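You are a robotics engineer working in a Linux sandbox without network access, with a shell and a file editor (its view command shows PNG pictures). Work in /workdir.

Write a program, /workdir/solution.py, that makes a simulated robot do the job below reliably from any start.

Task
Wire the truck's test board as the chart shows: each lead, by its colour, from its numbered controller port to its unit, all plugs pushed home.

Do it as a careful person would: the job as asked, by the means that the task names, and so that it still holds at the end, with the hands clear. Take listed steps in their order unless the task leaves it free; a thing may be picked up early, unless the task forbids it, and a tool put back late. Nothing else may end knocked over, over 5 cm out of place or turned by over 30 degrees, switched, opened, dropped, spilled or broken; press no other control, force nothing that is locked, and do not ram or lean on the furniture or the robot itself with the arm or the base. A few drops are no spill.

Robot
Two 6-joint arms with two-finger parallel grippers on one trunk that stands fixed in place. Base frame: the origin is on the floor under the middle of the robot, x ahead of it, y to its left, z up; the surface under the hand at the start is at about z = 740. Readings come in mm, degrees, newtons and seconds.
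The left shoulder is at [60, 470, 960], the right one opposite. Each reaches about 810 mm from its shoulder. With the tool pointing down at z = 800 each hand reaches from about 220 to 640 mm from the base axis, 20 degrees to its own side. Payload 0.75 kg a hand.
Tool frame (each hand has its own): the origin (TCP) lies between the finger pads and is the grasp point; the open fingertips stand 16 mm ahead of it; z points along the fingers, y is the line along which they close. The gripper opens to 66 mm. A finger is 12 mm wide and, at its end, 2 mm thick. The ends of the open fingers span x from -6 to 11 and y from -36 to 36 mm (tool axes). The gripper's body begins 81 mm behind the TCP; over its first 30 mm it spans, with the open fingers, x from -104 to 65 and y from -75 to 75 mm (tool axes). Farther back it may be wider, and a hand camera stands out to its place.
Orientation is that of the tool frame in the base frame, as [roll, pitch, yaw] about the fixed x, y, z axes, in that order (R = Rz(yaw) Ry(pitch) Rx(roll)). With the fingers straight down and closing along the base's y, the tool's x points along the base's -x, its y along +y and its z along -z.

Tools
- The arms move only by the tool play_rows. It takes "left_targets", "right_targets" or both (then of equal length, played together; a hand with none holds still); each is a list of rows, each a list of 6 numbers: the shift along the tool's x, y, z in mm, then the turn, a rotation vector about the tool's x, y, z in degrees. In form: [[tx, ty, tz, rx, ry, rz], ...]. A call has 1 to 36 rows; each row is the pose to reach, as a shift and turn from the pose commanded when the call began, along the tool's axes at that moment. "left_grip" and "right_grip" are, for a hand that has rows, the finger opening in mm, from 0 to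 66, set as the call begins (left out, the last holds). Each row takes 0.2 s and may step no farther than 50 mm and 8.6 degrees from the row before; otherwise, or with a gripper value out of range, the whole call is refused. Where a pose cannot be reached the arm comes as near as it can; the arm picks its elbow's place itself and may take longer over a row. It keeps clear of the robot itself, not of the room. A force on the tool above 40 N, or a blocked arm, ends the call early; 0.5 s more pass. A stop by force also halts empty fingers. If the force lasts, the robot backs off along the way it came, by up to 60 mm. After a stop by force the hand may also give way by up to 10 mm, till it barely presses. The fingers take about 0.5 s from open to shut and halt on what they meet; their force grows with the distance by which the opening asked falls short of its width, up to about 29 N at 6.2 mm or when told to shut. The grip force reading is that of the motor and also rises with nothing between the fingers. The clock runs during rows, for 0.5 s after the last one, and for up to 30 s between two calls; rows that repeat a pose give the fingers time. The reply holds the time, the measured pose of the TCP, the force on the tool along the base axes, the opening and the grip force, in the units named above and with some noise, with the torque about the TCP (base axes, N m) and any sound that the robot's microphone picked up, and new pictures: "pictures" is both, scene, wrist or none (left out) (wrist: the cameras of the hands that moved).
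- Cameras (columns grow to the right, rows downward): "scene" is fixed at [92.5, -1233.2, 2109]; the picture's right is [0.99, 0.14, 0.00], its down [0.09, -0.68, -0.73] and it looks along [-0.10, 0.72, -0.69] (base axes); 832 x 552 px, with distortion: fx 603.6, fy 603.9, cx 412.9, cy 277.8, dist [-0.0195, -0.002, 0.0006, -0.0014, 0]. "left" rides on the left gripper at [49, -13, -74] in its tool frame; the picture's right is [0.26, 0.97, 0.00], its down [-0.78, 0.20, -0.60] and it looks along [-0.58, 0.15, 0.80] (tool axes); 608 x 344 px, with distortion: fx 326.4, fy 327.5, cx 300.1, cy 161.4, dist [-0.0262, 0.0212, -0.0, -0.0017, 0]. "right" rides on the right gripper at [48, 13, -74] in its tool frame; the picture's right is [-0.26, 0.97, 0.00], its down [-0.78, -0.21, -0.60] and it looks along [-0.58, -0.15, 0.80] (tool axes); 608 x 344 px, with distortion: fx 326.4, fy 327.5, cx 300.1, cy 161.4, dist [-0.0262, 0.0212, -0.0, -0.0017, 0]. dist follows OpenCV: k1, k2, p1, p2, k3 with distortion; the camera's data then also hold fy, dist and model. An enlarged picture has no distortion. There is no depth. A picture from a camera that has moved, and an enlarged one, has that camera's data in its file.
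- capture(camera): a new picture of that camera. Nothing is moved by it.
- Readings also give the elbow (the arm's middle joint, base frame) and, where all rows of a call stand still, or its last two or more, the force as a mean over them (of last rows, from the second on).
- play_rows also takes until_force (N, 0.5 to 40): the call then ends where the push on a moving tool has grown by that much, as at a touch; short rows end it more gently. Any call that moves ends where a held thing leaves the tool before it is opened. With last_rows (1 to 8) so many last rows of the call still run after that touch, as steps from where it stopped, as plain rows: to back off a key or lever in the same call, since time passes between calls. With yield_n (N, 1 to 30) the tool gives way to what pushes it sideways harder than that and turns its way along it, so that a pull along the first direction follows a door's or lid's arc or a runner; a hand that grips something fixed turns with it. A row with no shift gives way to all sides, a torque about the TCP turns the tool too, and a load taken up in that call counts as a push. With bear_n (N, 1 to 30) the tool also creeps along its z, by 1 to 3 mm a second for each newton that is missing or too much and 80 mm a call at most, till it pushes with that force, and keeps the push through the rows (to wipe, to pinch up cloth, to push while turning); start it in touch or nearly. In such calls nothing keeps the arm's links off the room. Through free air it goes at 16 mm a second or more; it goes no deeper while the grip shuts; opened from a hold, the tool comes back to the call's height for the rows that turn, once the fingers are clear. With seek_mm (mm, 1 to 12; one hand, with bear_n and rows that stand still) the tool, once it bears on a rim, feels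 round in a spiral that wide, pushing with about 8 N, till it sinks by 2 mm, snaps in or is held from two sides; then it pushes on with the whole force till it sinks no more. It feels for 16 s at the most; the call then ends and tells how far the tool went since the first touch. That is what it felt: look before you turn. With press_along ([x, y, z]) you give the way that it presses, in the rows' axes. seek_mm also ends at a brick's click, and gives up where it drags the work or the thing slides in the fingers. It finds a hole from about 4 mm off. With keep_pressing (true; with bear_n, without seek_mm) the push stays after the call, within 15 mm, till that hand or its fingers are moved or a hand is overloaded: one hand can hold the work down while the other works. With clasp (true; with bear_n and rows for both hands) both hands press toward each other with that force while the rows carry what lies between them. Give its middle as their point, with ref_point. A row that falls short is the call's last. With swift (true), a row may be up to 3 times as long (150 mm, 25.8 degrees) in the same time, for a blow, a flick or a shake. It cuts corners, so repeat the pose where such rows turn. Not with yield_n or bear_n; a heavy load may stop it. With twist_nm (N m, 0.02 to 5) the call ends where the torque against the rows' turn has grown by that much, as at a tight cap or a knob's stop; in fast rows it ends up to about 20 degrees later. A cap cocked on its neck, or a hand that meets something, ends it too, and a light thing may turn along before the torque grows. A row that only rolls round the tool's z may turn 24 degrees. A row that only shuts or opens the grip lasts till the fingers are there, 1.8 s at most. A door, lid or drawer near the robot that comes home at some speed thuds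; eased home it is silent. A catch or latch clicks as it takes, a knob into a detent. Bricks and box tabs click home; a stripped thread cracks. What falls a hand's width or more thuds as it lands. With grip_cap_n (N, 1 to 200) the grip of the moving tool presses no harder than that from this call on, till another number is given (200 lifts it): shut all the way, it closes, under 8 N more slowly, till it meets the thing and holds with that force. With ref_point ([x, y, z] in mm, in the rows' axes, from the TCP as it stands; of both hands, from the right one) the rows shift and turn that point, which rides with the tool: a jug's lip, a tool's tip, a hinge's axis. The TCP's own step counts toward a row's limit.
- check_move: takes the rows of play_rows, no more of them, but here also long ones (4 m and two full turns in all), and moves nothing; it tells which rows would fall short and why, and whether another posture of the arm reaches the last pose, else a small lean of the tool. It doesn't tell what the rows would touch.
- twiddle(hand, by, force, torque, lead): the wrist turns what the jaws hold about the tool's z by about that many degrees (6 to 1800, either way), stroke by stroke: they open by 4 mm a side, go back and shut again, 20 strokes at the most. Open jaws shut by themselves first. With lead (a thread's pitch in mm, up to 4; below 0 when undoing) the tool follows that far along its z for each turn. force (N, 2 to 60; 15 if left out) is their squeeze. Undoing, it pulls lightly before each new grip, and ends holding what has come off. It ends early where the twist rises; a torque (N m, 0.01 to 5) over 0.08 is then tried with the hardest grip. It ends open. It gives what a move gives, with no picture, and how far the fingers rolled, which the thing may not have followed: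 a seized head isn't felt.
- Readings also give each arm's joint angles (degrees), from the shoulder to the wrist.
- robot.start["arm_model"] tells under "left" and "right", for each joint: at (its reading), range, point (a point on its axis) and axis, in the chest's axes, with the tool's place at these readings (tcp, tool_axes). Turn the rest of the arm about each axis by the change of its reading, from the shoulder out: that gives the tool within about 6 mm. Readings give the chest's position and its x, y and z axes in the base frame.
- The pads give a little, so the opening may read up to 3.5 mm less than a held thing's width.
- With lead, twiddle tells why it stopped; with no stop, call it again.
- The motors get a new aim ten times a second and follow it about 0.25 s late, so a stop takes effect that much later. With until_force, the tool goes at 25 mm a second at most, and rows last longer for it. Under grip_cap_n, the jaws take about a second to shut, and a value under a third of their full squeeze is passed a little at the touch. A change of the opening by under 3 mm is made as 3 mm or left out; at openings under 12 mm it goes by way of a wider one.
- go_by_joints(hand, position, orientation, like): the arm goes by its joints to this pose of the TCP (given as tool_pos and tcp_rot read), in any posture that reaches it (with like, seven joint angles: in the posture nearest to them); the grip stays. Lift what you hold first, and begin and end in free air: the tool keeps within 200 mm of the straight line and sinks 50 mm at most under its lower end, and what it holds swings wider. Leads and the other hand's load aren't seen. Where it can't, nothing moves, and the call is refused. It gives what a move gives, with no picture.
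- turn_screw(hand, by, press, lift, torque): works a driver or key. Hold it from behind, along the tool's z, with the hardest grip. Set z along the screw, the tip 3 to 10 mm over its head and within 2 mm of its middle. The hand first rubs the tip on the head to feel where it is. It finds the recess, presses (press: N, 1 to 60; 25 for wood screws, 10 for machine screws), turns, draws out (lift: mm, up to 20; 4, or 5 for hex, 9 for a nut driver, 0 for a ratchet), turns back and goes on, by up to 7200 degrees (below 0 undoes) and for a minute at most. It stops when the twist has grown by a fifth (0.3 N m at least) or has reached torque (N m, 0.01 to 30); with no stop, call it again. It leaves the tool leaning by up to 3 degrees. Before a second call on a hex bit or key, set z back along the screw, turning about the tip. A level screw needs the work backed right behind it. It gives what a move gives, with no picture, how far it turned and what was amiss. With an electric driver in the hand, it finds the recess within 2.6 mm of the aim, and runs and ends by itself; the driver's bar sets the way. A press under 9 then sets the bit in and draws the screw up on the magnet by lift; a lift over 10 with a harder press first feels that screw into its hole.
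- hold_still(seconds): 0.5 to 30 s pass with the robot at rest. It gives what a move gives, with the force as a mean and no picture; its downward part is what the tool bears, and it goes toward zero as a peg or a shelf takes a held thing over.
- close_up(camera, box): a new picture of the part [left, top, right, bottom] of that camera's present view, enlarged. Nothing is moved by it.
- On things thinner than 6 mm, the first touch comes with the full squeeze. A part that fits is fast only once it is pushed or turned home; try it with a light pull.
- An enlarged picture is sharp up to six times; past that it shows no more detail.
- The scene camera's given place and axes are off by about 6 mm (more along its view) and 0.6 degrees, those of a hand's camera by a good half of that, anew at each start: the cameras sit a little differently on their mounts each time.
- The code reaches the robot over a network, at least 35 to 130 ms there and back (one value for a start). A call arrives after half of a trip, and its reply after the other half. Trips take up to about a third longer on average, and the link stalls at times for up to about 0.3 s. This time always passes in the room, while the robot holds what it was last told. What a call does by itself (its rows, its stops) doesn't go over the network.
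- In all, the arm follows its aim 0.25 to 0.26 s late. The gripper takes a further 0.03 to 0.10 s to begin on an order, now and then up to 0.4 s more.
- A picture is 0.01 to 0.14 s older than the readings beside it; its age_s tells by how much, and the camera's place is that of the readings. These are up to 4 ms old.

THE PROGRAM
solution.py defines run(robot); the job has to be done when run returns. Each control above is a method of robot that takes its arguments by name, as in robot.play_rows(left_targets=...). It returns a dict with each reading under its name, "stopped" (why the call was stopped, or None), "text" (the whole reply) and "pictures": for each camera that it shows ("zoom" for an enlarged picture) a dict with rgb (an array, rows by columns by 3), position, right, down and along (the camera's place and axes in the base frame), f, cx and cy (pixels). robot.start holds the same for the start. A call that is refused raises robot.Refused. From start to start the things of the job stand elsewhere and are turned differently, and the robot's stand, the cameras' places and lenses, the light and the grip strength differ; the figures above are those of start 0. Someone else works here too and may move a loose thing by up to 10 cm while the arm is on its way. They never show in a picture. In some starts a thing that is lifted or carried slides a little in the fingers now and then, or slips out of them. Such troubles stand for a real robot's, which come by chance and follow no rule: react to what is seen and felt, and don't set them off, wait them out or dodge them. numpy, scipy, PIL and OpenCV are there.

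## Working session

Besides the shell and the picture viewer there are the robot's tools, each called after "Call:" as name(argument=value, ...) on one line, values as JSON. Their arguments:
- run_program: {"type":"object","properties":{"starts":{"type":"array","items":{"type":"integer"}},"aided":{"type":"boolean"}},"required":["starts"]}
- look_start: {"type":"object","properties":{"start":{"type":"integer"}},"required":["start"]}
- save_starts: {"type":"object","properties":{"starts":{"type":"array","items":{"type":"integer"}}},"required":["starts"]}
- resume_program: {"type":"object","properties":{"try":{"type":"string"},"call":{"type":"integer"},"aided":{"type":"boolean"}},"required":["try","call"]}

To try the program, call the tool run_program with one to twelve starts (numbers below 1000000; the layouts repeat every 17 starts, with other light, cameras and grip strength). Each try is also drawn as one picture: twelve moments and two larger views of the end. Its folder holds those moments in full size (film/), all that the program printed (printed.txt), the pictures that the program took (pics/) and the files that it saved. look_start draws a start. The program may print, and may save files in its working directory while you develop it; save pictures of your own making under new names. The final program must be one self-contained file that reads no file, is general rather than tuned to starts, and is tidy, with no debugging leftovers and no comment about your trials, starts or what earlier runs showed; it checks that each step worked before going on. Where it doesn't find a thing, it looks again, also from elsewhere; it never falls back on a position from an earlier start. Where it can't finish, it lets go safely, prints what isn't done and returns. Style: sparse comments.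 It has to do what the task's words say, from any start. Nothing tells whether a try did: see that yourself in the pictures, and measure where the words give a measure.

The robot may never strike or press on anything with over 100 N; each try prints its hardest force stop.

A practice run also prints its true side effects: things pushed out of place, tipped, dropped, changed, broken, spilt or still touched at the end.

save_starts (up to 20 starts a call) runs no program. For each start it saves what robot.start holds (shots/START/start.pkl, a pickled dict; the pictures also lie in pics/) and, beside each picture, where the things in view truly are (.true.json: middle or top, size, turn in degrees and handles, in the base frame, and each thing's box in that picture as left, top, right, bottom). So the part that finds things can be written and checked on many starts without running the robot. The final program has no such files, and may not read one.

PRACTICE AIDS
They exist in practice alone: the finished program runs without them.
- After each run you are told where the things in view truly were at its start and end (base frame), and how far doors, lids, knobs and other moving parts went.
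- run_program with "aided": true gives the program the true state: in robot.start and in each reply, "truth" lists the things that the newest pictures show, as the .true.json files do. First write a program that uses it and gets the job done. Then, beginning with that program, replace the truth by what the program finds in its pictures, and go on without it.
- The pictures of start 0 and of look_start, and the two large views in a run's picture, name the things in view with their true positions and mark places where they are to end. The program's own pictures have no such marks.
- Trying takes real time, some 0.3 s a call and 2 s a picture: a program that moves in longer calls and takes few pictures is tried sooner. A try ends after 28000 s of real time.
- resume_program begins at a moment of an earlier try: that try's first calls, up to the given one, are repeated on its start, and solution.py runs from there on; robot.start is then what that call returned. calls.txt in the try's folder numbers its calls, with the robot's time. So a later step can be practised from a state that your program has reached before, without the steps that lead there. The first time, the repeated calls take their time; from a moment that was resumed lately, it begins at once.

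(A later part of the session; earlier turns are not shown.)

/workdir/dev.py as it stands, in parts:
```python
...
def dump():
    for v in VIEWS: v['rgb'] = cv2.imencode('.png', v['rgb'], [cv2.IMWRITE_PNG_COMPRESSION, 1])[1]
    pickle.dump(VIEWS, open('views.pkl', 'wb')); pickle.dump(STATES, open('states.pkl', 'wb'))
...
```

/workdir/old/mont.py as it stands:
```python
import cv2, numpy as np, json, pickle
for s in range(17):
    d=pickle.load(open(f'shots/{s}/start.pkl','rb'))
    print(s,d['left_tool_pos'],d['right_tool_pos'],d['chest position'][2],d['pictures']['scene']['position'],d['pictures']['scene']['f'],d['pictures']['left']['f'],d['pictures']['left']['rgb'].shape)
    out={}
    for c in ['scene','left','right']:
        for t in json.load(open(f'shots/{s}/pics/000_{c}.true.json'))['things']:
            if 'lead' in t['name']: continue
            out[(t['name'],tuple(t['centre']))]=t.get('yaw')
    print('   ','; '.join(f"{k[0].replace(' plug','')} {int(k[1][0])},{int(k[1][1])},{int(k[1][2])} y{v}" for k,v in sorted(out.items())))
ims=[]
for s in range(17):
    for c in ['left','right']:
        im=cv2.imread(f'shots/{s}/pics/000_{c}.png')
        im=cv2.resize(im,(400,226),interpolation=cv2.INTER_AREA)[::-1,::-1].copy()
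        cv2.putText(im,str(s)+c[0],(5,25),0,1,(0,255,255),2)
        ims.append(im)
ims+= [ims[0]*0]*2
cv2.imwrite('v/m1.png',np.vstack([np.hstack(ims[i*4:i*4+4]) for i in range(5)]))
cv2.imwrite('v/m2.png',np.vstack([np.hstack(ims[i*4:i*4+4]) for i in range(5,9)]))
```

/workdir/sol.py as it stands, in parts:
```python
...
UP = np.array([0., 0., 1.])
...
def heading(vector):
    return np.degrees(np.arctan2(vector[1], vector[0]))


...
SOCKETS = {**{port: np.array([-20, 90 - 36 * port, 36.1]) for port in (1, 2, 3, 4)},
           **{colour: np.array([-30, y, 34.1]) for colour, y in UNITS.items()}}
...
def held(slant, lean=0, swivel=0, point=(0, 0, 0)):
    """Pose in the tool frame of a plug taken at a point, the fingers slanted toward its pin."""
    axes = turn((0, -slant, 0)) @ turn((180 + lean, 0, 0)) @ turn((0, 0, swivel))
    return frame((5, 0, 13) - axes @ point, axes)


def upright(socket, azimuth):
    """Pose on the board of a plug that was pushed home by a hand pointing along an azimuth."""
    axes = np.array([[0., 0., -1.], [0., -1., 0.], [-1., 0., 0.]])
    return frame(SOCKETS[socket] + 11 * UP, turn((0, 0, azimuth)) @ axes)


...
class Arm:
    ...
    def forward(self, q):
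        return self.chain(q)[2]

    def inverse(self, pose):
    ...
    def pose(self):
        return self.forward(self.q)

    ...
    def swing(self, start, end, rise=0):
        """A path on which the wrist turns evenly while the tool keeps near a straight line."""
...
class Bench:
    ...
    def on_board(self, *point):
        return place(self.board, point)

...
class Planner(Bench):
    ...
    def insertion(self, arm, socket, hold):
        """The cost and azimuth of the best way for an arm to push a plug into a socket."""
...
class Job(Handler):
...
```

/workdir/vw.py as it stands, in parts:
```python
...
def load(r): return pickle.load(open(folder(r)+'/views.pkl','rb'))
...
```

View /workdir/runs/041_start20411/film.png

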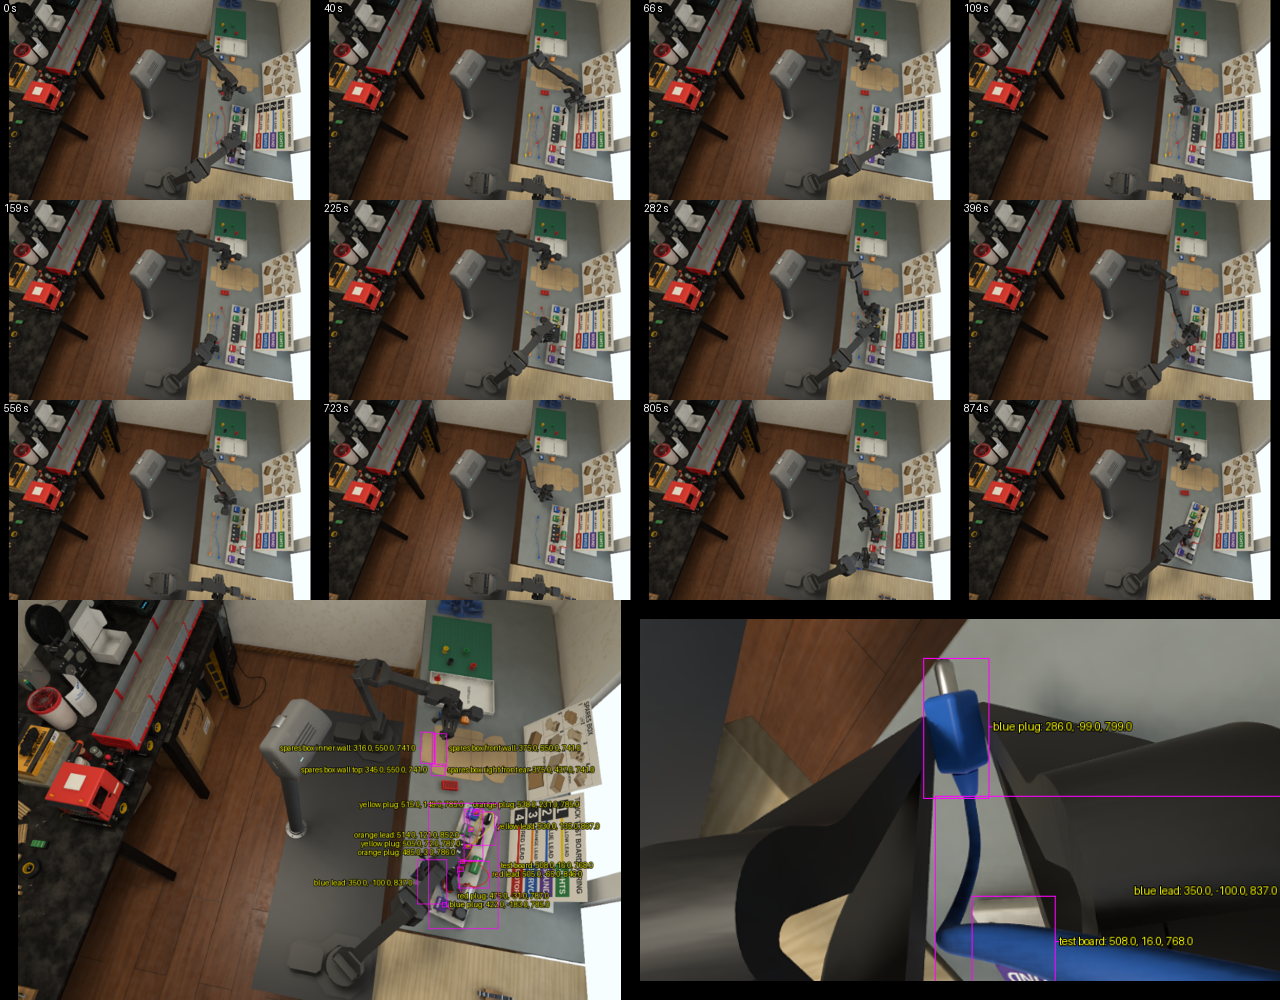

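```bash
cd /workdir && cat mont.py && ls runs/040_start20411/pics | sed -n 1,2000p | awk -F_ '$1>=480 && $1<=500' | head -40; sed -n 425,450p runs/040_start20411/calls.txt | cut -c1-200
```

```text
import sys,glob,cv2,numpy as np,os
run,cols,w,lo,hi=sys.argv[1],*map(int,sys.argv[2:6])
fs=[f for f in sorted(glob.glob(f'runs/{run}/pics/*.png')) if lo<=int(os.path.basename(f).split('_')[0])<=hi]
ims=[]
for f in fs:
    im=cv2.imread(f); h=int(w*344/608); im=cv2.resize(im,(w,h),interpolation=cv2.INTER_AREA)
    cv2.putText(im,os.path.basename(f)[:-4],(3,15),0,.55,(0,255,255),2); ims.append(im)
while len(ims)%cols: ims.append(np.zeros_like(ims[0]))
cv2.imwrite(sys.argv[6] if len(sys.argv)>6 else 'v/a.png',np.vstack([np.hstack(ims[i:i+cols]) for i in range(0,len(ims),cols)]))
print(len(fs))
482_right.json
482_right.png
486_right.json
486_right.png
489_zoom.json
489_zoom.png
491_zoom.json
491_zoom.png
425 825.3 s play_rows
426 825.4 s close_up
427 830.8 s play_rows
428 831.7 s go_by_joints
429 833.5 s play_rows
430 840.2 s play_rows
431 840.3 s capture
432 848.5 s play_rows
433 849.7 s play_rows
434 849.8 s capture
435 854.2 s play_rows
436 856.5 s play_rows
437 856.6 s close_up
438 858.4 s play_rows
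439 858.5 s close_up
440 860.4 s play_rows
441 862.0 s play_rows
442 863.7 s play_rows
443 865.1 s play_rows
444 866.8 s play_rows
445 873.3 s play_rows
446 875.4 s play_rows
447 877.0 s play_rows
448 879.6 s play_rows
449 885.7 s play_rows
450 885.9 s capture
```

```bash
cd /workdir && cat p1.py && cat p4.py
```

```text
"""Wires the truck's test board as its chart shows.

One hand takes a plug off the table and stands it over its socket, the other hand's camera
lines it up, and the plug is pushed home. Units: mm, degrees, newtons.
"""
import copy
import itertools
from collections import namedtuple

import cv2
import numpy as np
from numpy.linalg import inv, norm

# ---------------------------------------------------------------- geometry

UP = np.array([0., 0., 1.])


def turn(vector):
    return cv2.Rodrigues(np.radians(np.asarray(vector, float)))[0]


def turn_of(rotation):
    return np.degrees(cv2.Rodrigues(np.ascontiguousarray(rotation))[0].ravel())


def frame(position=(0, 0, 0), rotation=np.eye(3)):
    pose = np.eye(4)
    pose[:3, :3], pose[:3, 3] = rotation, position
    return pose


def flat(x, y, z, yaw):
    return frame((x, y, z), turn((0, 0, yaw)))


def nudge(x):
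    return frame(x[:3], turn(x[3:]))


def shifted(pose, shift):
    return frame(shift) @ pose


def pivoted(pose, pivot, vector):
    return pivot @ frame(rotation=turn(vector)) @ inv(pivot) @ pose


def difference(a, b):
    """Shift and turn from pose a to pose b, along the axes of a."""
    return np.r_[(b[:3, 3] - a[:3, 3]) @ a[:3, :3], turn_of(a[:3, :3].T @ b[:3, :3])]


def place(pose, points):
    return np.asarray(points) @ pose[:3, :3].T + pose[:3, 3]


def heading(vector):
    return np.degrees(np.arctan2(vector[1], vector[0]))


def levelled(pose):
    return flat(*pose[:3, 3], heading(pose[:, 0]))


def wrap(angle):
    return (angle + 180) % 360 - 180


def pointing(azimuth, tilt):
    """Tool axes with the fingers tilted from straight down toward an azimuth."""
    return turn((0, 0, azimuth)) @ turn((0, -tilt, 0)) @ np.diag([-1., 1., -1.])


def estimate(residuals, sigma, start=None, rounds=5, outlier=1.):
    """Robust least squares with a zero-mean prior. Gives the estimate and its covariance."""
    prior = 1 / np.square(sigma, dtype=float)
    x = np.zeros(len(prior)) if start is None else start
    for _ in range(rounds):
        r = residuals(x)
        slope = np.column_stack([(residuals(x + d) - r) / .02 for d in np.eye(len(x)) * .02])
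        weighted = slope.T / (1 + (r / outlier) ** 2)
        covariance = inv(weighted @ slope + np.diag(prior))
        x = x - covariance @ (weighted @ r + prior * x)
    return x, covariance


# ---------------------------------------------------------------- shapes of the things

Solid = namedtuple('Solid', 'points colour')


def block(low, high, bevel=0.):
    middle, half = np.add(low, high) / 2, np.subtract(high, low) / 2
    return np.array([middle + np.array(sign) * (half - bevel + bevel * axis)
                     for sign in itertools.product((-1, 1), repeat=3) for axis in np.eye(3)])


def bounds(points, margin=0):
    return points.min(0) - margin, points.max(0) + margin


def box_distance(points, boxes):
    """Distance of each point from the nearest of some boxes, given as pairs of corners."""
    low, high = np.transpose(boxes, (1, 0, 2))
    beyond = np.maximum(low - points[:, None], points[:, None] - high)
    return (norm(np.maximum(beyond, 0), axis=2) + np.minimum(beyond.max(2), 0)).min(1)


def lathe(*rings):
    angles = np.radians(np.arange(0, 360, 20))
    return np.array([(x, r * np.cos(a), r * np.sin(a)) for x, r in rings for a in angles])


LEAD_COLOURS = ('red', 'orange', 'yellow', 'blue')
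HUES = {'red': (-18, 12, .5), 'orange': (14, 39, .63), 'yellow': (42, 68, .48),
        'green': (100, 170, .3), 'blue': (200, 238, .45), 'purple': (245, 300, .28)}

# Board frame: x away from the robot, y to its left, z up from the table.
UNITS = {'blue': 215, 'green': 130, 'red': -130, 'purple': -215}
SOCKETS = {**{port: np.array([-20, 90 - 36 * port, 36.1]) for port in (1, 2, 3, 4)},
           **{colour: np.array([-30, y, 34.1]) for colour, y in UNITS.items()}}
BOARD = [Solid(block((-56.5, -74.7, 12.3), (1.7, 74.7, 36.1), 1), 'dark'),
         Solid(block((23.8, -36.6, 12.3), (56.7, 36.6, 30.4), 1), 'green'),
         Solid(block((16.6, -237.2, 12.3), (60.4, -192.7, 35.1), 1), 'dark'),
         *(Solid(block((-59.4, y - 25.4, 12.3), (-15.1, y + 25.4, 34.1), 1), colour)
           for colour, y in UNITS.items())]
PLATE = ((-75, -260, 0), (75, 260, 12.3))
SUPPORTS = [bounds(solid.points) for solid in BOARD] + [PLATE]
RING_RADIUS = 3.7
BACK_ROW = ((8, -250, 0), (70, 250, 60))
CHART_ROOM = ((150, -600, 0), (500, 600, 280))

# Plug frame: origin in the middle of the body, x along the pin, which is 10 mm long.
BODY = block((-11, -5.85, -5.85), (11, 5.85, 5.85), 1.1)
BOOT = lathe((-11, 4.1), (-19, 2.7))
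LEAD_LENGTH = 375


def plug_shape(colour):
    return [Solid(BODY, colour), Solid(BOOT, colour)]


def held(slant, lean=0, swivel=0, point=(0, 0, 0)):
    """Pose in the tool frame of a plug taken at a point, the fingers slanted toward its pin."""
    axes = turn((0, -slant, 0)) @ turn((180 + lean, 0, 0)) @ turn((0, 0, swivel))
    return frame((5, 0, 13) - axes @ point, axes)


def upright(socket, azimuth):
    """Pose on the board of a plug that was pushed home by a hand pointing along an azimuth."""
    axes = np.array([[0., 0., -1.], [0., -1., 0.], [-1., 0., 0.]])
    return frame(SOCKETS[socket] + 11 * UP, turn((0, 0, azimuth)) @ axes)


# A finger's cross-sections in the tool frame: z, x from and to, y from and to beyond the gap.
FINGER = np.array([(16, -.7, 9.2, 0, 1.8), (-22.4, -14.15, 17, 3.65, 18.4), (-54, -25, 33, 6, 24)])
PALM = block((-32, -60, -130), (45, 60, -54))


def finger(side, gap, levels=FINGER[:, 0]):
    sections = [[np.interp(-z, -FINGER[:, 0], column) for column in FINGER.T] for z in levels]
    return np.array([(x, side * (gap / 2 + y), z) for z, x0, x1, y0, y1 in sections
                     for x in (x0, (x0 + x1) / 2, x1) for y in (y0, y1)])


# ---------------------------------------------------------------- finding things in a picture

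Plug = namedtuple('Plug', 'colour pose score')


def fit_fingers(pairs, mount):
    """The camera's shift and turn on its mount, from pairs of views that differ in the grip."""
    change = np.mean([norm(wide.tone - narrow.tone, axis=2) for wide, narrow in pairs], axis=0)
    view = copy.copy(pairs[0][0])
    view.pose, view.blockers, view.silhouette = np.eye(4), [], True
    view.tone = 3 * np.log(change[..., None] + 1)
    view.masks = {'moved': opened(change > 1.5 * np.percentile(change, 20) + .4, 5)}
    gaps = np.mean([(wide.gap, narrow.gap) for wide, narrow in pairs], axis=0)
    tips = [Solid(finger(side, gap, FINGER[:2, 0]), 'moved') for side in (1, -1) for gap in gaps]
    fits = [view.fit(tips, lambda x: inv(mount @ nudge(x + (0, 0, z, 0, 0, 0))),
                     (3, 3, 6, .4, .4, .4), 1.5, (12, 7, 4, 3), search=24)
            for z in (-10, -3, 3, 10)]
    best = max(fits, key=lambda fit: fit.count)
    return best._replace(x=difference(mount, inv(best.pose)))


def fit_board(view, guess, spread, free, search=21):
    return view.fit(BOARD, view.about_camera(guess), np.array([3, 3, 4, .6, .6, .6]) * spread, 3,
                    (12, 7, 5, 3, 3), search=search, rings=[SOCKETS[socket] for socket in free])


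def board_guesses(view, level):
    """Poses of the board that would explain two or more coloured patches as its units."""
    patches = []
    for colour in UNITS:
        patches.append([None])
        for centre, stats in view.blobs(opened(view.masks[colour], view.f / 50), 150)[:5]:
            spot = view.on_level(centre, level + 26)
            if spot is not None and 700 < stats[4] * (view.depth(spot) / view.f) ** 2 < 6000:
                patches[-1].append((centre, spot))
    guesses = []
    for choice in itertools.product(*patches):
        pairs = [((-36, y, 26), *patch) for y, patch in zip(UNITS.values(), choice) if patch]
        if len(pairs) < 2:
            continue
        model, pixels, spots = map(np.array, zip(*pairs))
        yaw = wrap(heading(spots[0] - spots[-1]) - 90)
        if abs(yaw) > 45 or abs(norm(spots[0] - spots[-1]) / norm(model[0] - model[-1]) - 1) > .3:
            continue
        rough = flat(*(spots.mean(0) - turn((0, 0, yaw)) @ model.mean(0)), yaw)

        def where(x):
            return view.about_camera(rough @ flat(x[0], x[1], 0, x[2]))(x[3:])

        def misses(x):
            return (view.pixel(place(where(x), model)) - pixels).ravel() / 3

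        x, _ = estimate(misses, (200, 200, 30, 8, 8, 8, 3, 3, 3), outlier=100)
        cost = np.sum(misses(x) ** 2) + np.sum((x[6:] / 3) ** 2) - 10 * len(pairs)
        guesses.append((cost, where(x)))
    return [pose for _, pose in sorted(guesses, key=lambda guess: guess[0])[:4]]


def find_board(view, level, guess=None, free=SOCKETS):
    def good(fit):
        return fit.support > .5 and fit.count > 50

    if guess is not None:
        fit = fit_board(view, guess, 2, free)
        if good(fit):
            return fit
    fits = [fit_board(view, pose, 4, free) for pose in board_guesses(view, level)]
    return max(filter(good, fits), key=lambda fit: fit.count, default=None)


def lead_mask(view, colour, hidden):
    """Pixels of a lead's colour outside some shapes. Dark wood has the hue of orange."""
    mask = view.masks[colour] & (view.paint(hidden + view.blockers) == 0)
    return mask & view.bright if colour == 'orange' else mask


def plug_score(view, colour, pose):
    """How well a plug and the start of its cable at this pose match the colour in a picture."""
    middle, half = view.pixel(pose[:3, 3]), 45 * view.f / view.depth(pose[:3, 3])
    low, high = np.maximum([middle - half, middle + half], 0).astype(int)
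    mask = view.masks[colour][low[1]:high[1], low[0]:high[0]]
    if mask.size == 0:
        return 0

    def share(*shapes, without=0):
        canvas = np.zeros(mask.shape, np.uint8)
        for points in shapes:
            corners = (view.pixel(place(pose, points)) - low) * 8
            cv2.fillConvexPoly(canvas, cv2.convexHull(corners.astype(np.int32)), 1, shift=3)
        canvas &= np.uint8(1) - without
        return canvas, (mask & (canvas > 0)).sum() / max(canvas.sum(), 1)

    body, filled = share(BODY, BOOT)
    _, spilt = share(block((-22, -12, -6), (24, 12, 6)), without=body)
    _, cable = share(block((-32, -7, -4), (-21, 7, 2)), without=body)
    return filled - 2 * spilt + min(cable, .15) - .15


def resting_spot(view, pixel, board):
    """Where a plug that shows at a pixel would lie, on the table or on the board, or None."""
    top, foot = (view.on_level(pixel, board[2, 3] + height) for height in (44, 6))
    if foot is None:
        return None
    ray = place(inv(board), np.linspace(top, foot, 39))
    spot = ray[np.r_[box_distance(ray[:-1], SUPPORTS) < 5.5, True].argmax()]
    return place(board, spot) if spot[0] < 130 else None


def cramped(spot, board):
    """Whether a plug at this spot may lie on the board or lean on it."""
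    return box_distance(place(inv(board), [spot]), SUPPORTS)[0] < 22


def fit_plug(view, colour, rough, spread, step, reaches, search=0):
    """A plug's pose. The spread is its doubt along the base's axes and about its own."""
    def where(x):
        return shifted(rough @ frame(rotation=turn(x[3:])), x[:3])

    return view.fit(plug_shape(colour), where, spread, step, reaches, search)


def find_plugs(view, colour, board, hidden):
    """The loose plugs of a colour, leaving out the pixels of some shapes."""
    mask = lead_mask(view, colour, hidden)
    width = cv2.distanceTransform(mask.astype(np.uint8), cv2.DIST_L2, 5)
    rows, columns = np.nonzero((width == cv2.dilate(width, np.ones((11, 11)))) & (width > 2.5))
    plugs, taken = [], []
    for row, column in sorted(zip(rows, columns), key=lambda at: -width[at])[:60]:
        spot = resting_spot(view, np.array([column, row]), board)
        if spot is None or any(norm(spot - other) < 12 for other in taken):
            continue
        scale = view.f / view.depth(spot)
        if not 4.2 < width[row, column] / scale < 11.5:
            continue
        taken.append(spot)
        perched, leaning = spot[2] > board[2, 3] + 7, cramped(spot, board)
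        rough = max((flat(*spot, yaw) @ nudge((0, 0, 0, 0, pitch, 0)) @ frame((along, 0, 0))
                     for yaw in range(0, 360, 15) for along in (-3, 2, 7)
                     for pitch in ((0, 25, 50, -25) if leaning else (0,))),
                    key=lambda pose: plug_score(view, colour, pose))
        spread = (6, 6, 2 + 3 * perched, 15, 12, 12) if leaning else (5, 5, 1, .1, .1, 12)
        reaches = (max(3, 4 * scale), max(3, 2 * scale), 2)
        pose = fit_plug(view, colour, rough, spread, 1.5, reaches).pose
        score = plug_score(view, colour, pose)
        if score > .5 and view.inside(view.pixel(place(pose, BODY)), 2).all():
            plugs.append(Plug(colour, pose, score - .15 * perched))
    return plugs


def cable_mask(view, colour, hidden, depth):
    """Pixels of a lead's colour, without the patches that are too wide for a lead at some depth."""
    return lead_mask(view, colour, hidden) & ~opened(view.masks[colour], 18 * view.f / depth)


def cable_points(view, colour, level, hidden):
    """Places on a level surface that show a lead's colour."""
    mask = cable_mask(view, colour, hidden, view.eye[2] - level)
    pixels = np.argwhere(mask[::2, ::2])[:, ::-1] * 2
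    spots = [view.on_level(pixel, level + 2) for pixel in pixels]
    return np.reshape([spot for spot in spots if spot is not None], (-1, 3))


def find_crossings(view, hidden):
    """Pairs of colours (upper, lower) where one lead cuts the picture of another in two."""
    free = view.paint(hidden + view.blockers) == 0
    pieces = {}
    for colour in LEAD_COLOURS:
        mask = opened(view.masks[colour] & free, 3)
        _, labels, stats, _ = cv2.connectedComponentsWithStats(mask.astype(np.uint8))
        pieces[colour] = labels * (stats[:, 4] > 150)[labels]
    crossings = []
    for upper, lower in itertools.permutations(LEAD_COLOURS, 2):
        for label in np.unique(pieces[upper])[1:]:
            near = cv2.dilate((pieces[upper] == label).astype(np.uint8), np.ones((11, 11))) > 0
            if np.count_nonzero(np.unique(pieces[lower][near])) > 1:
                crossings.append((upper, lower))
    return crossings


def read_chart(view, board):
    """{lead colour: (port, unit colour)} from the chart's rows, or None where it isn't plain."""
    across, up = np.meshgrid(np.arange(350., -350, -1), np.arange(380., -80, -1))
    pixels = view.pixel(place(board, np.dstack([170 + .4 * up, across, up])))
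    seen = view.inside(pixels) & (view.sample(view.paint(view.blockers), pixels) == 0)
    masks = {colour: (view.sample(view.masks[colour], pixels) > .5) & seen for colour in HUES}
    solid = {colour: opened(~opened(~masks[colour], 27), 19) for colour in UNITS}
    choices = [[(colour, centre, stats) for centre, stats in view.blobs(solid[colour], 700)[:3]]
               for colour in UNITS]
    for tiles in itertools.product(*choices):
        tiles = sorted(tiles, key=lambda tile: tile[1][1])
        steps = np.diff([centre for _, centre, _ in tiles], axis=0)
        if np.abs(steps - steps.mean(0)).max() > 18 or not 25 < steps[:, 1].mean() < 80:
            continue
        wiring = {}
        for port, (unit, (_, row), stats) in enumerate(tiles, 1):
            half, left = steps[:, 1].mean() * .42, stats[0]
            band = np.s_[int(row - half):int(row + half), max(0, left - 45):max(0, left - 5)]
            lengths = {colour: masks[colour][band].any(0).sum() for colour in LEAD_COLOURS}
            lead = max(lengths, key=lengths.get)
            if lengths[lead] > 25 and sum(lengths.values()) < 1.4 * lengths[lead]:
                wiring[lead] = (port, unit)
        if len(wiring) == len(LEAD_COLOURS):
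            return wiring
    return None
```

```bash
cd /workdir && python mont.py 040_start20411 3 600 482 512
```

```text
7
```

View /workdir/v/a.png

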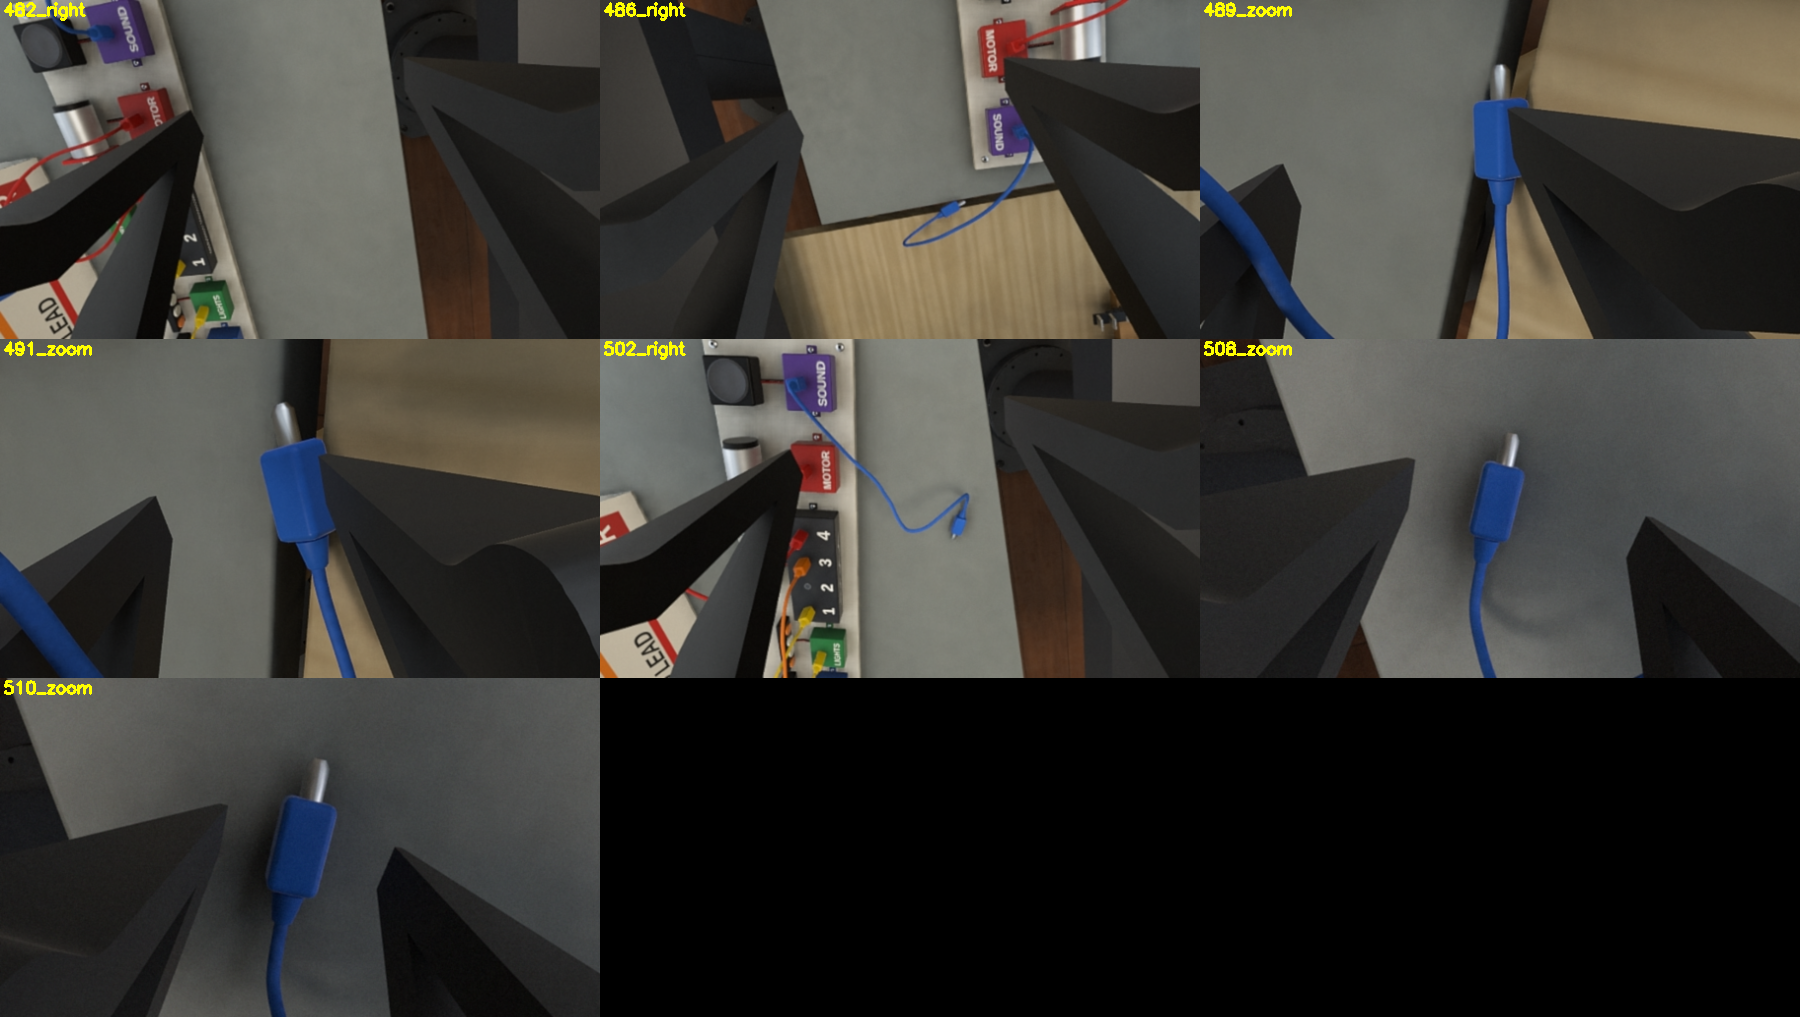

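```bash
cd /workdir && cat dev2.py | head -80; cat e8.py; cat cov.py; ls runs/*/states.pkl | wc -l
```

```text
def gs(g): return ['none'] if g is None else [g[:3, 3], 'slant', round(heading(g[::2, 0]), 1)]
def true_plug(s, colour, near):
    T = [t for t in (s.link.truth or []) if t['name'] == colour + ' plug']
    if not T: return ''
    t = min(T, key=lambda t: norm(np.array(t['centre']) - near)); return f"true {t['centre']} tilt {t['tilt']}"
def last(s):
    d = VIEWS[-1].get('draw', [])
    return ' '.join(f'{x[3]:.2f}/{x[4]}' for x in d[-5:])
def sspy(name, show):
    spy(Job, name, show); setattr(Job, name, staticmethod(getattr(Job, name)))
spy(Job, 'plan', lambda r, s: [f'{m.cost:.1f} {m.arm.name[0]} {ps(m.plug)} {m.style} ->{m.socket if m.spot is None else (m.spot[:2, 3].round(), round(heading(m.spot[:, 0])))};' for m in r[:1]] + [len(r)])
spy(Job, 'close_look', lambda r, s, a, p: [r and ps(r), last(s), true_plug(s, p.colour, p.pose[:3, 3])])
spy(Job, 'in_hand', lambda r, s, a, c, e: gs(r) + ['gap', a.gap, last(s)])
spy(Job, 'take', lambda r, *a: [r is not None])
sspy('withdraw', lambda r, *a: [r])
spy(Job, 'carry', lambda r, s, a, p: [r, a.q.round(), a.gap])
spy(Job, 'watch', lambda r, s, a, *k: [r, s.other(a).q.round()])
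spy(Job, 'sight_plug', lambda r, s, a, c, g, k, *h, **kw: ['none', last(s)] if r is None else ['d', (a.pose @ r - a.pose @ g)[:3, 3].round(1), round(difference(g, r)[4], 1), 'tip', (place(inv(s.board) @ a.pose @ r, (21, 0, 0)) - SOCKETS[k]).round(1), last(s), true_plug(s, c, a.pose[:3, 3])])
spy(Job, 'seat_gap', lambda r, s, a, p, k, *b: [r and round(r, 1), last(s), true_plug(s, p.colour, place(s.board, SOCKETS[k]))])
spy(Job, 'lay_down', lambda r, *a: [])
spy(Job, 'plug_in', lambda r, *a: [r is not None])
spy(Job, 'pinches', lambda r, *a: [r])
spy(Job, 'inspect', lambda r, s, k: [k, r])
spy(Job, 'regrasp', lambda r, s, a, *k: gs(r) + [a.name, a.gap, last(s)])
spy(Job, 'press_again', lambda r, s, *a: a)
sspy('touch_down', lambda r, a, p: [round(r, 1)])
sspy('enters', lambda r, a, p: [r, (a.pose - p)[:3, 3].round(1)])
FORCE = [0]
sspy('push', lambda r, *a: [r, FORCE[0]])
def pr(r, a, p, f):
    FORCE[0] = f if f > 1 else FORCE[0]; return [f, 'err', (a.pose - p[-1])[:3, 3], 'F', r.get(a.name + '_mean force'), a.gap]
spy(Arm, 'press', pr)
spy(Arm, 'move', lambda r, a, p, *k, **kw: [r, a.name[0], p[:3, 3].round(), 'err', (a.pose - p)[:3, 3].round(1)])
spy(Arm, 'grip', lambda r, a, g: [g, a.gap, a.reading('grasp_force')])
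_run = run
T0 = time.time()
def run(robot):
    try:
        _run(robot)
    except Exception:
        traceback.print_exc(file=LOG); print('crash')
    finally:
        dump(); LOG.flush()
        print(len(BENCH[0].seated), 'seated', f'{time.time() - T0:.0f}s cpu {time.process_time():.0f}s')
def _run(robot):
    job = restore(robot, '036_start105', 569)
    print('confirm', job.confirm(3))
    for arm in job.arms: job.park(arm)
import pickle, json, glob, sys, time, numpy as np
from multiprocessing import Pool
exec(open(sys.argv[1] if len(sys.argv)>1 else '/workdir/sol.py').read())
class R:
    start=pickle.load(open('/workdir/shots/4/start.pkl','rb'))
    class Refused(Exception): pass
BOARDS=[]
for s in range(17):
    for f in glob.glob(f'/workdir/shots/{s}/**/*.true.json',recursive=True):
        T=json.load(open(f)); T=T if isinstance(T,list) else T.get('things',T)
        b=[t for t in T if t['name']=='test board']
        if b:
            b=b[0]; BOARDS.append((s,b['centre'][0],b['centre'][1],b.get('turn',b.get('yaw',b.get('turned')))+90)); break
W={'yellow':(1,'green'),'blue':(2,'purple'),'orange':(3,'blue'),'red':(4,'red')}
def mk(b,colour,fixed,rng=None):
    job=Job(R()); job.board=flat(b[1],b[2],740,b[3]); job.wiring=W
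    if rng is not None:
        for a in job.arms: a.offsets=rng.normal(size=6)*(.7,.7,.7,1.5,1.5,2)
    job.seated={s:Plug(c,upright(s,0),1) for c in W for s in W[c] if c!=colour or s==fixed}
    return job
def case(seed):
    rng=np.random.default_rng(seed)
    b=BOARDS[rng.integers(len(BOARDS))]; colour=list(W)[rng.integers(4)]; fixed=W[colour][rng.integers(2)]
    job=mk(b,colour,fixed,rng); a=job.on_board(*SOCKETS[fixed])
    while True:
        az=rng.uniform(70,290); d=rng.uniform(120,300)
        pose=flat(a[0]+d*np.cos(np.radians(az)),a[1]+d*np.sin(np.radians(az)),746,az+rng.normal()*(35,90)[seed%2])
        if pose[0,3]>215 and box_distance(place(inv(job.board),[pose[:3,3]]),SUPPORTS)[0]>24 and place(inv(job.board),pose[:3,3])[0]<60: break
    first=pose; hops=0; t=time.process_time(); worst=0
    while hops<5:
        job.loose=[Plug(colour,pose,1)]; t0=time.process_time(); m=job.plan(); worst=max(worst,time.process_time()-t0)
        if not m: hops=-1-hops; break
        if m[0].socket is not None: break
        job.tried.append(m[0]); pose=m[0].spot; hops+=1
    return seed,b[0],colour,fixed,first[:2,3].round().tolist(),round(heading(first[:,0])),hops,round(worst,1)
if __name__=='__main__':
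    from collections import Counter
    with Pool(4) as p: out=p.map(case,range(int(sys.argv[2]) if len(sys.argv)>2 else 400),chunksize=5)
    print(len(BOARDS),Counter(o[6] for o in out),'worst time',max(o[7] for o in out))
    bad=[o for o in out if o[6]<0 or o[6]>=5]
    print(Counter((o[2],o[3]) for o in bad))
    for o in bad[:40]: print(o)
    pickle.dump(out,open('cov.pkl','wb'))
95
```

```bash
cd /workdir && cat dev.py | head -120; grep -h -i "perform" runs/036_start88/log.txt | head -20 | cut -c1-250
```

```text
import pickle, time, traceback, os
np.set_printoptions(precision=2, suppress=True, linewidth=170)
LOG = open('log.txt', 'w')
VIEWS = []
def log(*a):
    print(*a, file=LOG, flush=True)
_view = Arm.view
def view_(self, *a, **k):
    v = _view(self, *a, **k)
    v.n = len(VIEWS)
    VIEWS.append(dict(arm=self.name, rgb=v.rgb, f=v.f, centre=v.centre, pose=v.pose, tool=v.tool, blockers=v.blockers, q=self.q, offsets=self.offsets, mount=self.mount, gap=self.gap, truth=self.link.truth, call=self.link.n, board=BENCH[0].board, seated={k:tuple(p) for k,p in BENCH[0].seated.items()}))
    return v
Arm.view = view_
BENCH = [None]
_fit = View.fit
def fit_(self, solids, where, sigma, step, *a, **k):
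    f = _fit(self, solids, where, sigma, step, *a, **k)
    if solids[0].colour != 'moved': VIEWS[self.n].setdefault('draw', []).append(([tuple(s) for s in solids], VIEWS[self.n]['pose'] @ inv(self.pose) @ f.pose, step, f.support, f.count, f.x))
    return f
View.fit = fit_
STATES = {}
def plain(x):
    if isinstance(x, Arm): return ('ARM', x.name)
    if isinstance(x, tuple) and hasattr(x, '_fields'): return ('NT', type(x).__name__, [plain(y) for y in x])
    if isinstance(x, (list, tuple)): return type(x)(plain(y) for y in x)
    if isinstance(x, dict): return {k: plain(y) for k, y in x.items()}
    return x
def unplain(x, job):
    if isinstance(x, tuple) and x and isinstance(x[0], str) and x[0] == 'ARM': return job.arms[x[1] == 'right']
    if isinstance(x, tuple) and x and isinstance(x[0], str) and x[0] == 'NT': return globals()[x[1]](*[unplain(y, job) for y in x[2]])
    if isinstance(x, (list, tuple)): return type(x)(unplain(y, job) for y in x)
    if isinstance(x, dict): return {k: unplain(y, job) for k, y in x.items()}
    return x
def snapshot():
    b = BENCH[0]
    return (plain({k: v for k, v in b.__dict__.items() if k not in ('link', 'arms')}), [dict(offsets=a.offsets, mount=a.mount, lag=a.lag.copy(), command=a.command) for a in b.arms])
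def restore(robot, folder, n):
    robot.start['pictures'] = pickle.load(open(f"/workdir/shots/{int(folder.split('start')[1]) % 17}/start.pkl", 'rb'))['pictures']
    job = Job(robot)
    top, arms = pickle.load(open('/workdir/runs/' + folder + '/states.pkl', 'rb'))[n]
    job.__dict__.update(unplain(top, job)); job.link.n = n
    for a, d in zip(job.arms, arms): a.__dict__.update(d)
    return job
_call = Link.call
Link.n = 0; Link.truth = None
def call_(self, tool, **k):
    STATES[self.n] = snapshot()
    self.n += 1
    r = _call(self, tool, **k)
    if r.get('stopped') == 'refused': log('REFUSED', self.n, tool, r['text'])
    if r.get('truth'): self.truth = r['truth']
    if r.get('stopped'): log('STOPPED', self.n, r['stopped'])
    for l in r.get('text', '').split('\n'):
        if 'heard' in l: log('  call', self.n, l)
        if 'out of reach' in l: log('SHORT', self.n, l)
    return r
Link.call = call_
def spy(owner, name, show):
    f = owner[name] if isinstance(owner, dict) else getattr(owner, name)
    def g(*a, **k):
        r = f(*a, **k)
        s = show(r, *a, **k)
        if s is not None: log(f'[{BENCH[0].link.n} v{len(VIEWS)-1}]', name, *s)
        return r
    if isinstance(owner, dict): owner[name] = g
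    else: setattr(owner, name, g)
def fs(f): return ('none',) if f is None else (f.x, round(f.support, 2), f.count)
def ps(p): return f'{p.colour}({p.pose[0,3]:.0f},{p.pose[1,3]:.0f},{p.pose[2,3]:.0f} {heading(p.pose[:,0]):.0f} s{p.score:.2f})'
G = globals()
spy(G, 'fit_fingers', lambda r, *a: fs(r))
spy(G, 'find_board', lambda r, *a, **k: fs(r))
spy(G, 'find_plugs', lambda r, *a, **k: [ps(p) for p in r] or None)
spy(G, 'read_chart', lambda r, *a, **k: [r])
spy(Bench, 'adjust', lambda r, s, *a: [round(r, 2), s.board[:3, 3], round(heading(s.board[:, 0]), 1)])
spy(Bench, 'calibrate', lambda r, s: [r] + [x for a in s.arms for x in (a.offsets, difference(a.given_mount, a.mount))])
spy(Bench, 'face', lambda r, s, arm, *a, **k: None if r else ['FAILED', arm.name, *a])
spy(Bench, 'survey', lambda r, s, *w: [ps(p) for p in s.loose] + [s.crossings])
_init = Bench.__init__
def init_(self, robot):
    BENCH[0] = self; _init(self, robot)
Bench.__init__ = init_
def dump():
    for v in VIEWS: v['rgb'] = cv2.imencode('.png', v['rgb'], [cv2.IMWRITE_PNG_COMPRESSION, 1])[1]
    pickle.dump(VIEWS, open('views.pkl', 'wb')); pickle.dump(STATES, open('states.pkl', 'wb'))
_adjust = Bench.adjust
def adjust_(self, sightings, fingers):
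    pickle.dump(([(s.arm.name, s.read, s.camera, s.whiten) for s in sightings], {a.name: (f.x, f.covariance) for a, f in fingers.items()}), open('sight.pkl', 'wb'))
    return _adjust(self, sightings, fingers)
Bench.adjust = adjust_
```

```bash
cd /workdir && cat > wind.py <<'EOF'
import pickle, glob, numpy as np, sys
exec(open('/workdir/sol.py').read())
class R:
    start=pickle.load(open('/workdir/shots/4/start.pkl','rb'))
    class Refused(Exception): pass
def unplain(x, job):
    if isinstance(x, tuple) and x and isinstance(x[0], str) and x[0] == 'ARM': return job.arms[x[1] == 'right']
    if isinstance(x, tuple) and x and isinstance(x[0], str) and x[0] == 'NT': return globals()[x[1]](*[unplain(y, job) for y in x[2]])
    if isinstance(x, (list, tuple)): return type(x)(unplain(y, job) for y in x)
    if isinstance(x, dict): return {k: unplain(y, job) for k, y in x.items()}
    return x
rows=[]
for f in sorted(glob.glob('runs/0[23]*/states.pkl')):
    try: S=pickle.load(open(f,'rb'))
    except Exception as e: continue
    ns=sorted(S); last=None; marks=[]
    for n in ns:
        t=S[n][0].get('tried')
        if t is None: continue
        if last is not None and len(t)>last: marks.append(n)
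        last=len(t)
    for i,n in enumerate(marks):
        job=Job(R())
        try: job.__dict__.update(unplain(S[n][0],job))
        except Exception as e: break
        for a,d in zip(job.arms,S[n][1]): a.__dict__.update(d)
        m=job.tried[-1]
        fixed=[s for s in job.wiring[m.plug.colour] if s in job.seated]
        if not fixed: continue
        anchor=job.on_board(*SOCKETS[fixed[0]])
        try: hold=held(*m.style)
        except Exception: break
        if m.socket is None: end=m.spot
        else:
            c,az=job.insertion(m.arm,m.socket,hold); end=job.board@upright(m.socket,az)
        path=m.arm.swing(m.arm.inverse(m.plug.pose@inv(hold)),m.arm.inverse(end@inv(hold)),15)
        b=[]
        for q in path:
            p=m.arm.forward(q)@hold
            b.append(heading(anchor-p[:3,3])-heading(np.cross(UP,p[:3,1])))
        b=np.degrees(np.unwrap(np.radians(b))); b-=b[0]-(b[0]%360)
        nxt=marks[i+1] if i+1<len(marks) else ns[-1]
        after=unplain(S[nxt][0],job)
        moved=norm((after['board']-job.board)[:2,3])
        rows.append((f.split('/')[1],n,m.arm.name[0],m.plug.colour,m.socket,m.plug.pose[:2,3].round().tolist(),round(b[0]),round(b[-1]),m.socket in after['seated'],round(moved)))
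print(len(rows))
from collections import Counter
print(Counter((r[4] is None, not 0<r[7]<360, r[8]) for r in rows))
for r in rows:
    if r[4] is None and (not 0<r[7]<360 or abs(r[6]-180)>90) or r[9]>5: print(r)
pickle.dump(rows,open('wind.pkl','wb'))
EOF
python wind.py
```

```text
382
Counter({(False, False, True): 178, (False, True, True): 90, (True, True, False): 42, (False, True, False): 40, (False, False, False): 32})
('023_start5', 482, 'r', 'yellow', None, [485.0, -96.0], 77, 0, False, 0)
('024_start5', 482, 'r', 'yellow', None, [484.0, -96.0], 62, 0, False, 0)
('024_start5', 504, 'r', 'yellow', None, [484.0, -96.0], 51, 0, False, 0)
('025_start19', 218, 'l', 'orange', None, [343.0, 199.0], 330, 360, False, 0)
('025_start20', 400, 'r', 'yellow', None, [376.0, -120.0], 2, 0, False, 0)
('025_start22', 195, 'l', 'red', None, [397.0, 127.0], 356, 360, False, 0)
('025_start27', 206, 'l', 'blue', None, [476.0, 158.0], 78, 0, False, 0)
('025_start27', 445, 'l', 'orange', None, [449.0, 173.0], 349, 360, False, 0)
('027_start36', 223, 'l', 'orange', None, [343.0, 204.0], 328, 360, False, 0)
('027_start37', 406, 'l', 'blue', None, [428.0, 151.0], 33, 0, False, 0)
('029_start39', 223, 'l', 'red', None, [395.0, 129.0], 357, 360, False, 0)
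('029_start39', 438, 'r', 'yellow', None, [474.0, -95.0], 41, 0, False, 0)
('029_start39', 447, 'r', 'yellow', None, [474.0, -95.0], 41, 0, False, 0)
('029_start39', 526, 'l', 'yellow', None, [364.0, -69.0], 27, 0, False, 0)
('029_start44', 454, 'l', 'orange', None, [447.0, 168.0], 350, 360, False, 0)
('029_start46', 231, 'l', 'orange', 'blue', [380.0, 175.0], 349, 284, True, 11)
('031_start54', 445, 'l', 'blue', None, [402.0, 203.0], 354, 360, False, 0)
('031_start54', 463, 'l', 'blue', None, [346.0, 39.0], 333, 360, False, 0)
('031_start54', 479, 'r', 'blue', None, [337.0, 34.0], 336, 360, False, 0)
('031_start54', 497, 'r', 'blue', None, [358.0, -36.0], 338, 360, False, 0)
('031_start54', 513, 'l', 'blue', None, [353.0, -42.0], 340, 360, False, 0)
('031_start54', 531, 'l', 'blue', None, [322.0, 22.0], 339, 360, False, 0)
('031_start54', 547, 'r', 'blue', None, [323.0, 21.0], 341, 360, False, 0)
('031_start56', 219, 'l', 'red', None, [394.0, 127.0], 358, 360, False, 0)
('031_start56', 451, 'l', 'yellow', None, [472.0, 25.0], 33, 0, False, 0)
('031_start56', 463, 'l', 'yellow', None, [472.0, 25.0], 33, 0, False, 0)
('032_start56', 485, 'r', 'yellow', None, [477.0, 28.0], 54, 0, False, 0)
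('033_start61', 221, 'l', 'blue', None, [474.0, 147.0], 80, 0, False, 0)
('033_start71', 471, 'l', 'blue', None, [405.0, 207.0], 2, 0, False, 0)
('033_start71', 489, 'r', 'blue', None, [344.0, 44.0], 338, 360, False, 0)
('033_start71', 507, 'r', 'blue', None, [351.0, -17.0], 338, 360, False, 0)
('033_start71', 523, 'r', 'blue', None, [370.0, -44.0], 334, 360, False, 0)
('033_start71', 539, 'r', 'blue', None, [329.0, -25.0], 330, 360, False, 0)
('033_start73', 227, 'l', 'red', None, [392.0, 128.0], 357, 360, False, 0)
('033_start90', 228, 'l', 'red', None, [397.0, 127.0], 359, 360, False, 0)
('036_start105', 358, 'r', 'yellow', None, [378.0, -121.0], 6, 0, False, 0)
('036_start105', 485, 'l', 'blue', None, [409.0, 264.0], 353, 360, False, 0)
('036_start105', 501, 'r', 'blue', None, [321.0, 32.0], 336, 360, False, 0)
('036_start107', 222, 'l', 'red', None, [397.0, 127.0], 359, 360, False, 0)
('036_start70', 358, 'l', 'orange', None, [347.0, 200.0], 328, 360, False, 0)
('036_start78', 224, 'l', 'blue', None, [474.0, 155.0], 82, 0, False, 0)
('036_start88', 346, 'r', 'yellow', None, [380.0, -120.0], 9, 0, False, 0)
('036_start88', 481, 'l', 'blue', None, [429.0, 187.0], 33, 0, False, 0)
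```

```bash
cd /workdir && sed -i 's/np.cross(UP,p\[:3,1\])/np.cross(p[:3,1],UP)/' wind.py && python wind.py; python - <<'EOF'
import pickle
rows=pickle.load(open('/workdir/wind.pkl','rb'))
print([ (r[0],r[3],r[4],r[6],r[7],r[8]) for r in rows if r[4] is not None and not 0<r[7]<360][:40])
EOF
```

```text
382
Counter({(False, False, True): 268, (False, False, False): 67, (True, False, False): 42, (False, True, False): 5})
('029_start46', 231, 'l', 'orange', 'blue', [380.0, 175.0], 169, 104, True, 11)
[('027_start29', 'red', 'red', 354, 611, False), ('027_start29', 'red', 'red', 345, 611, False), ('027_start29', 'red', 'red', 334, 611, False), ('027_start29', 'red', 'red', 322, 611, False), ('027_start29', 'red', 'red', 318, 611, False)]
```

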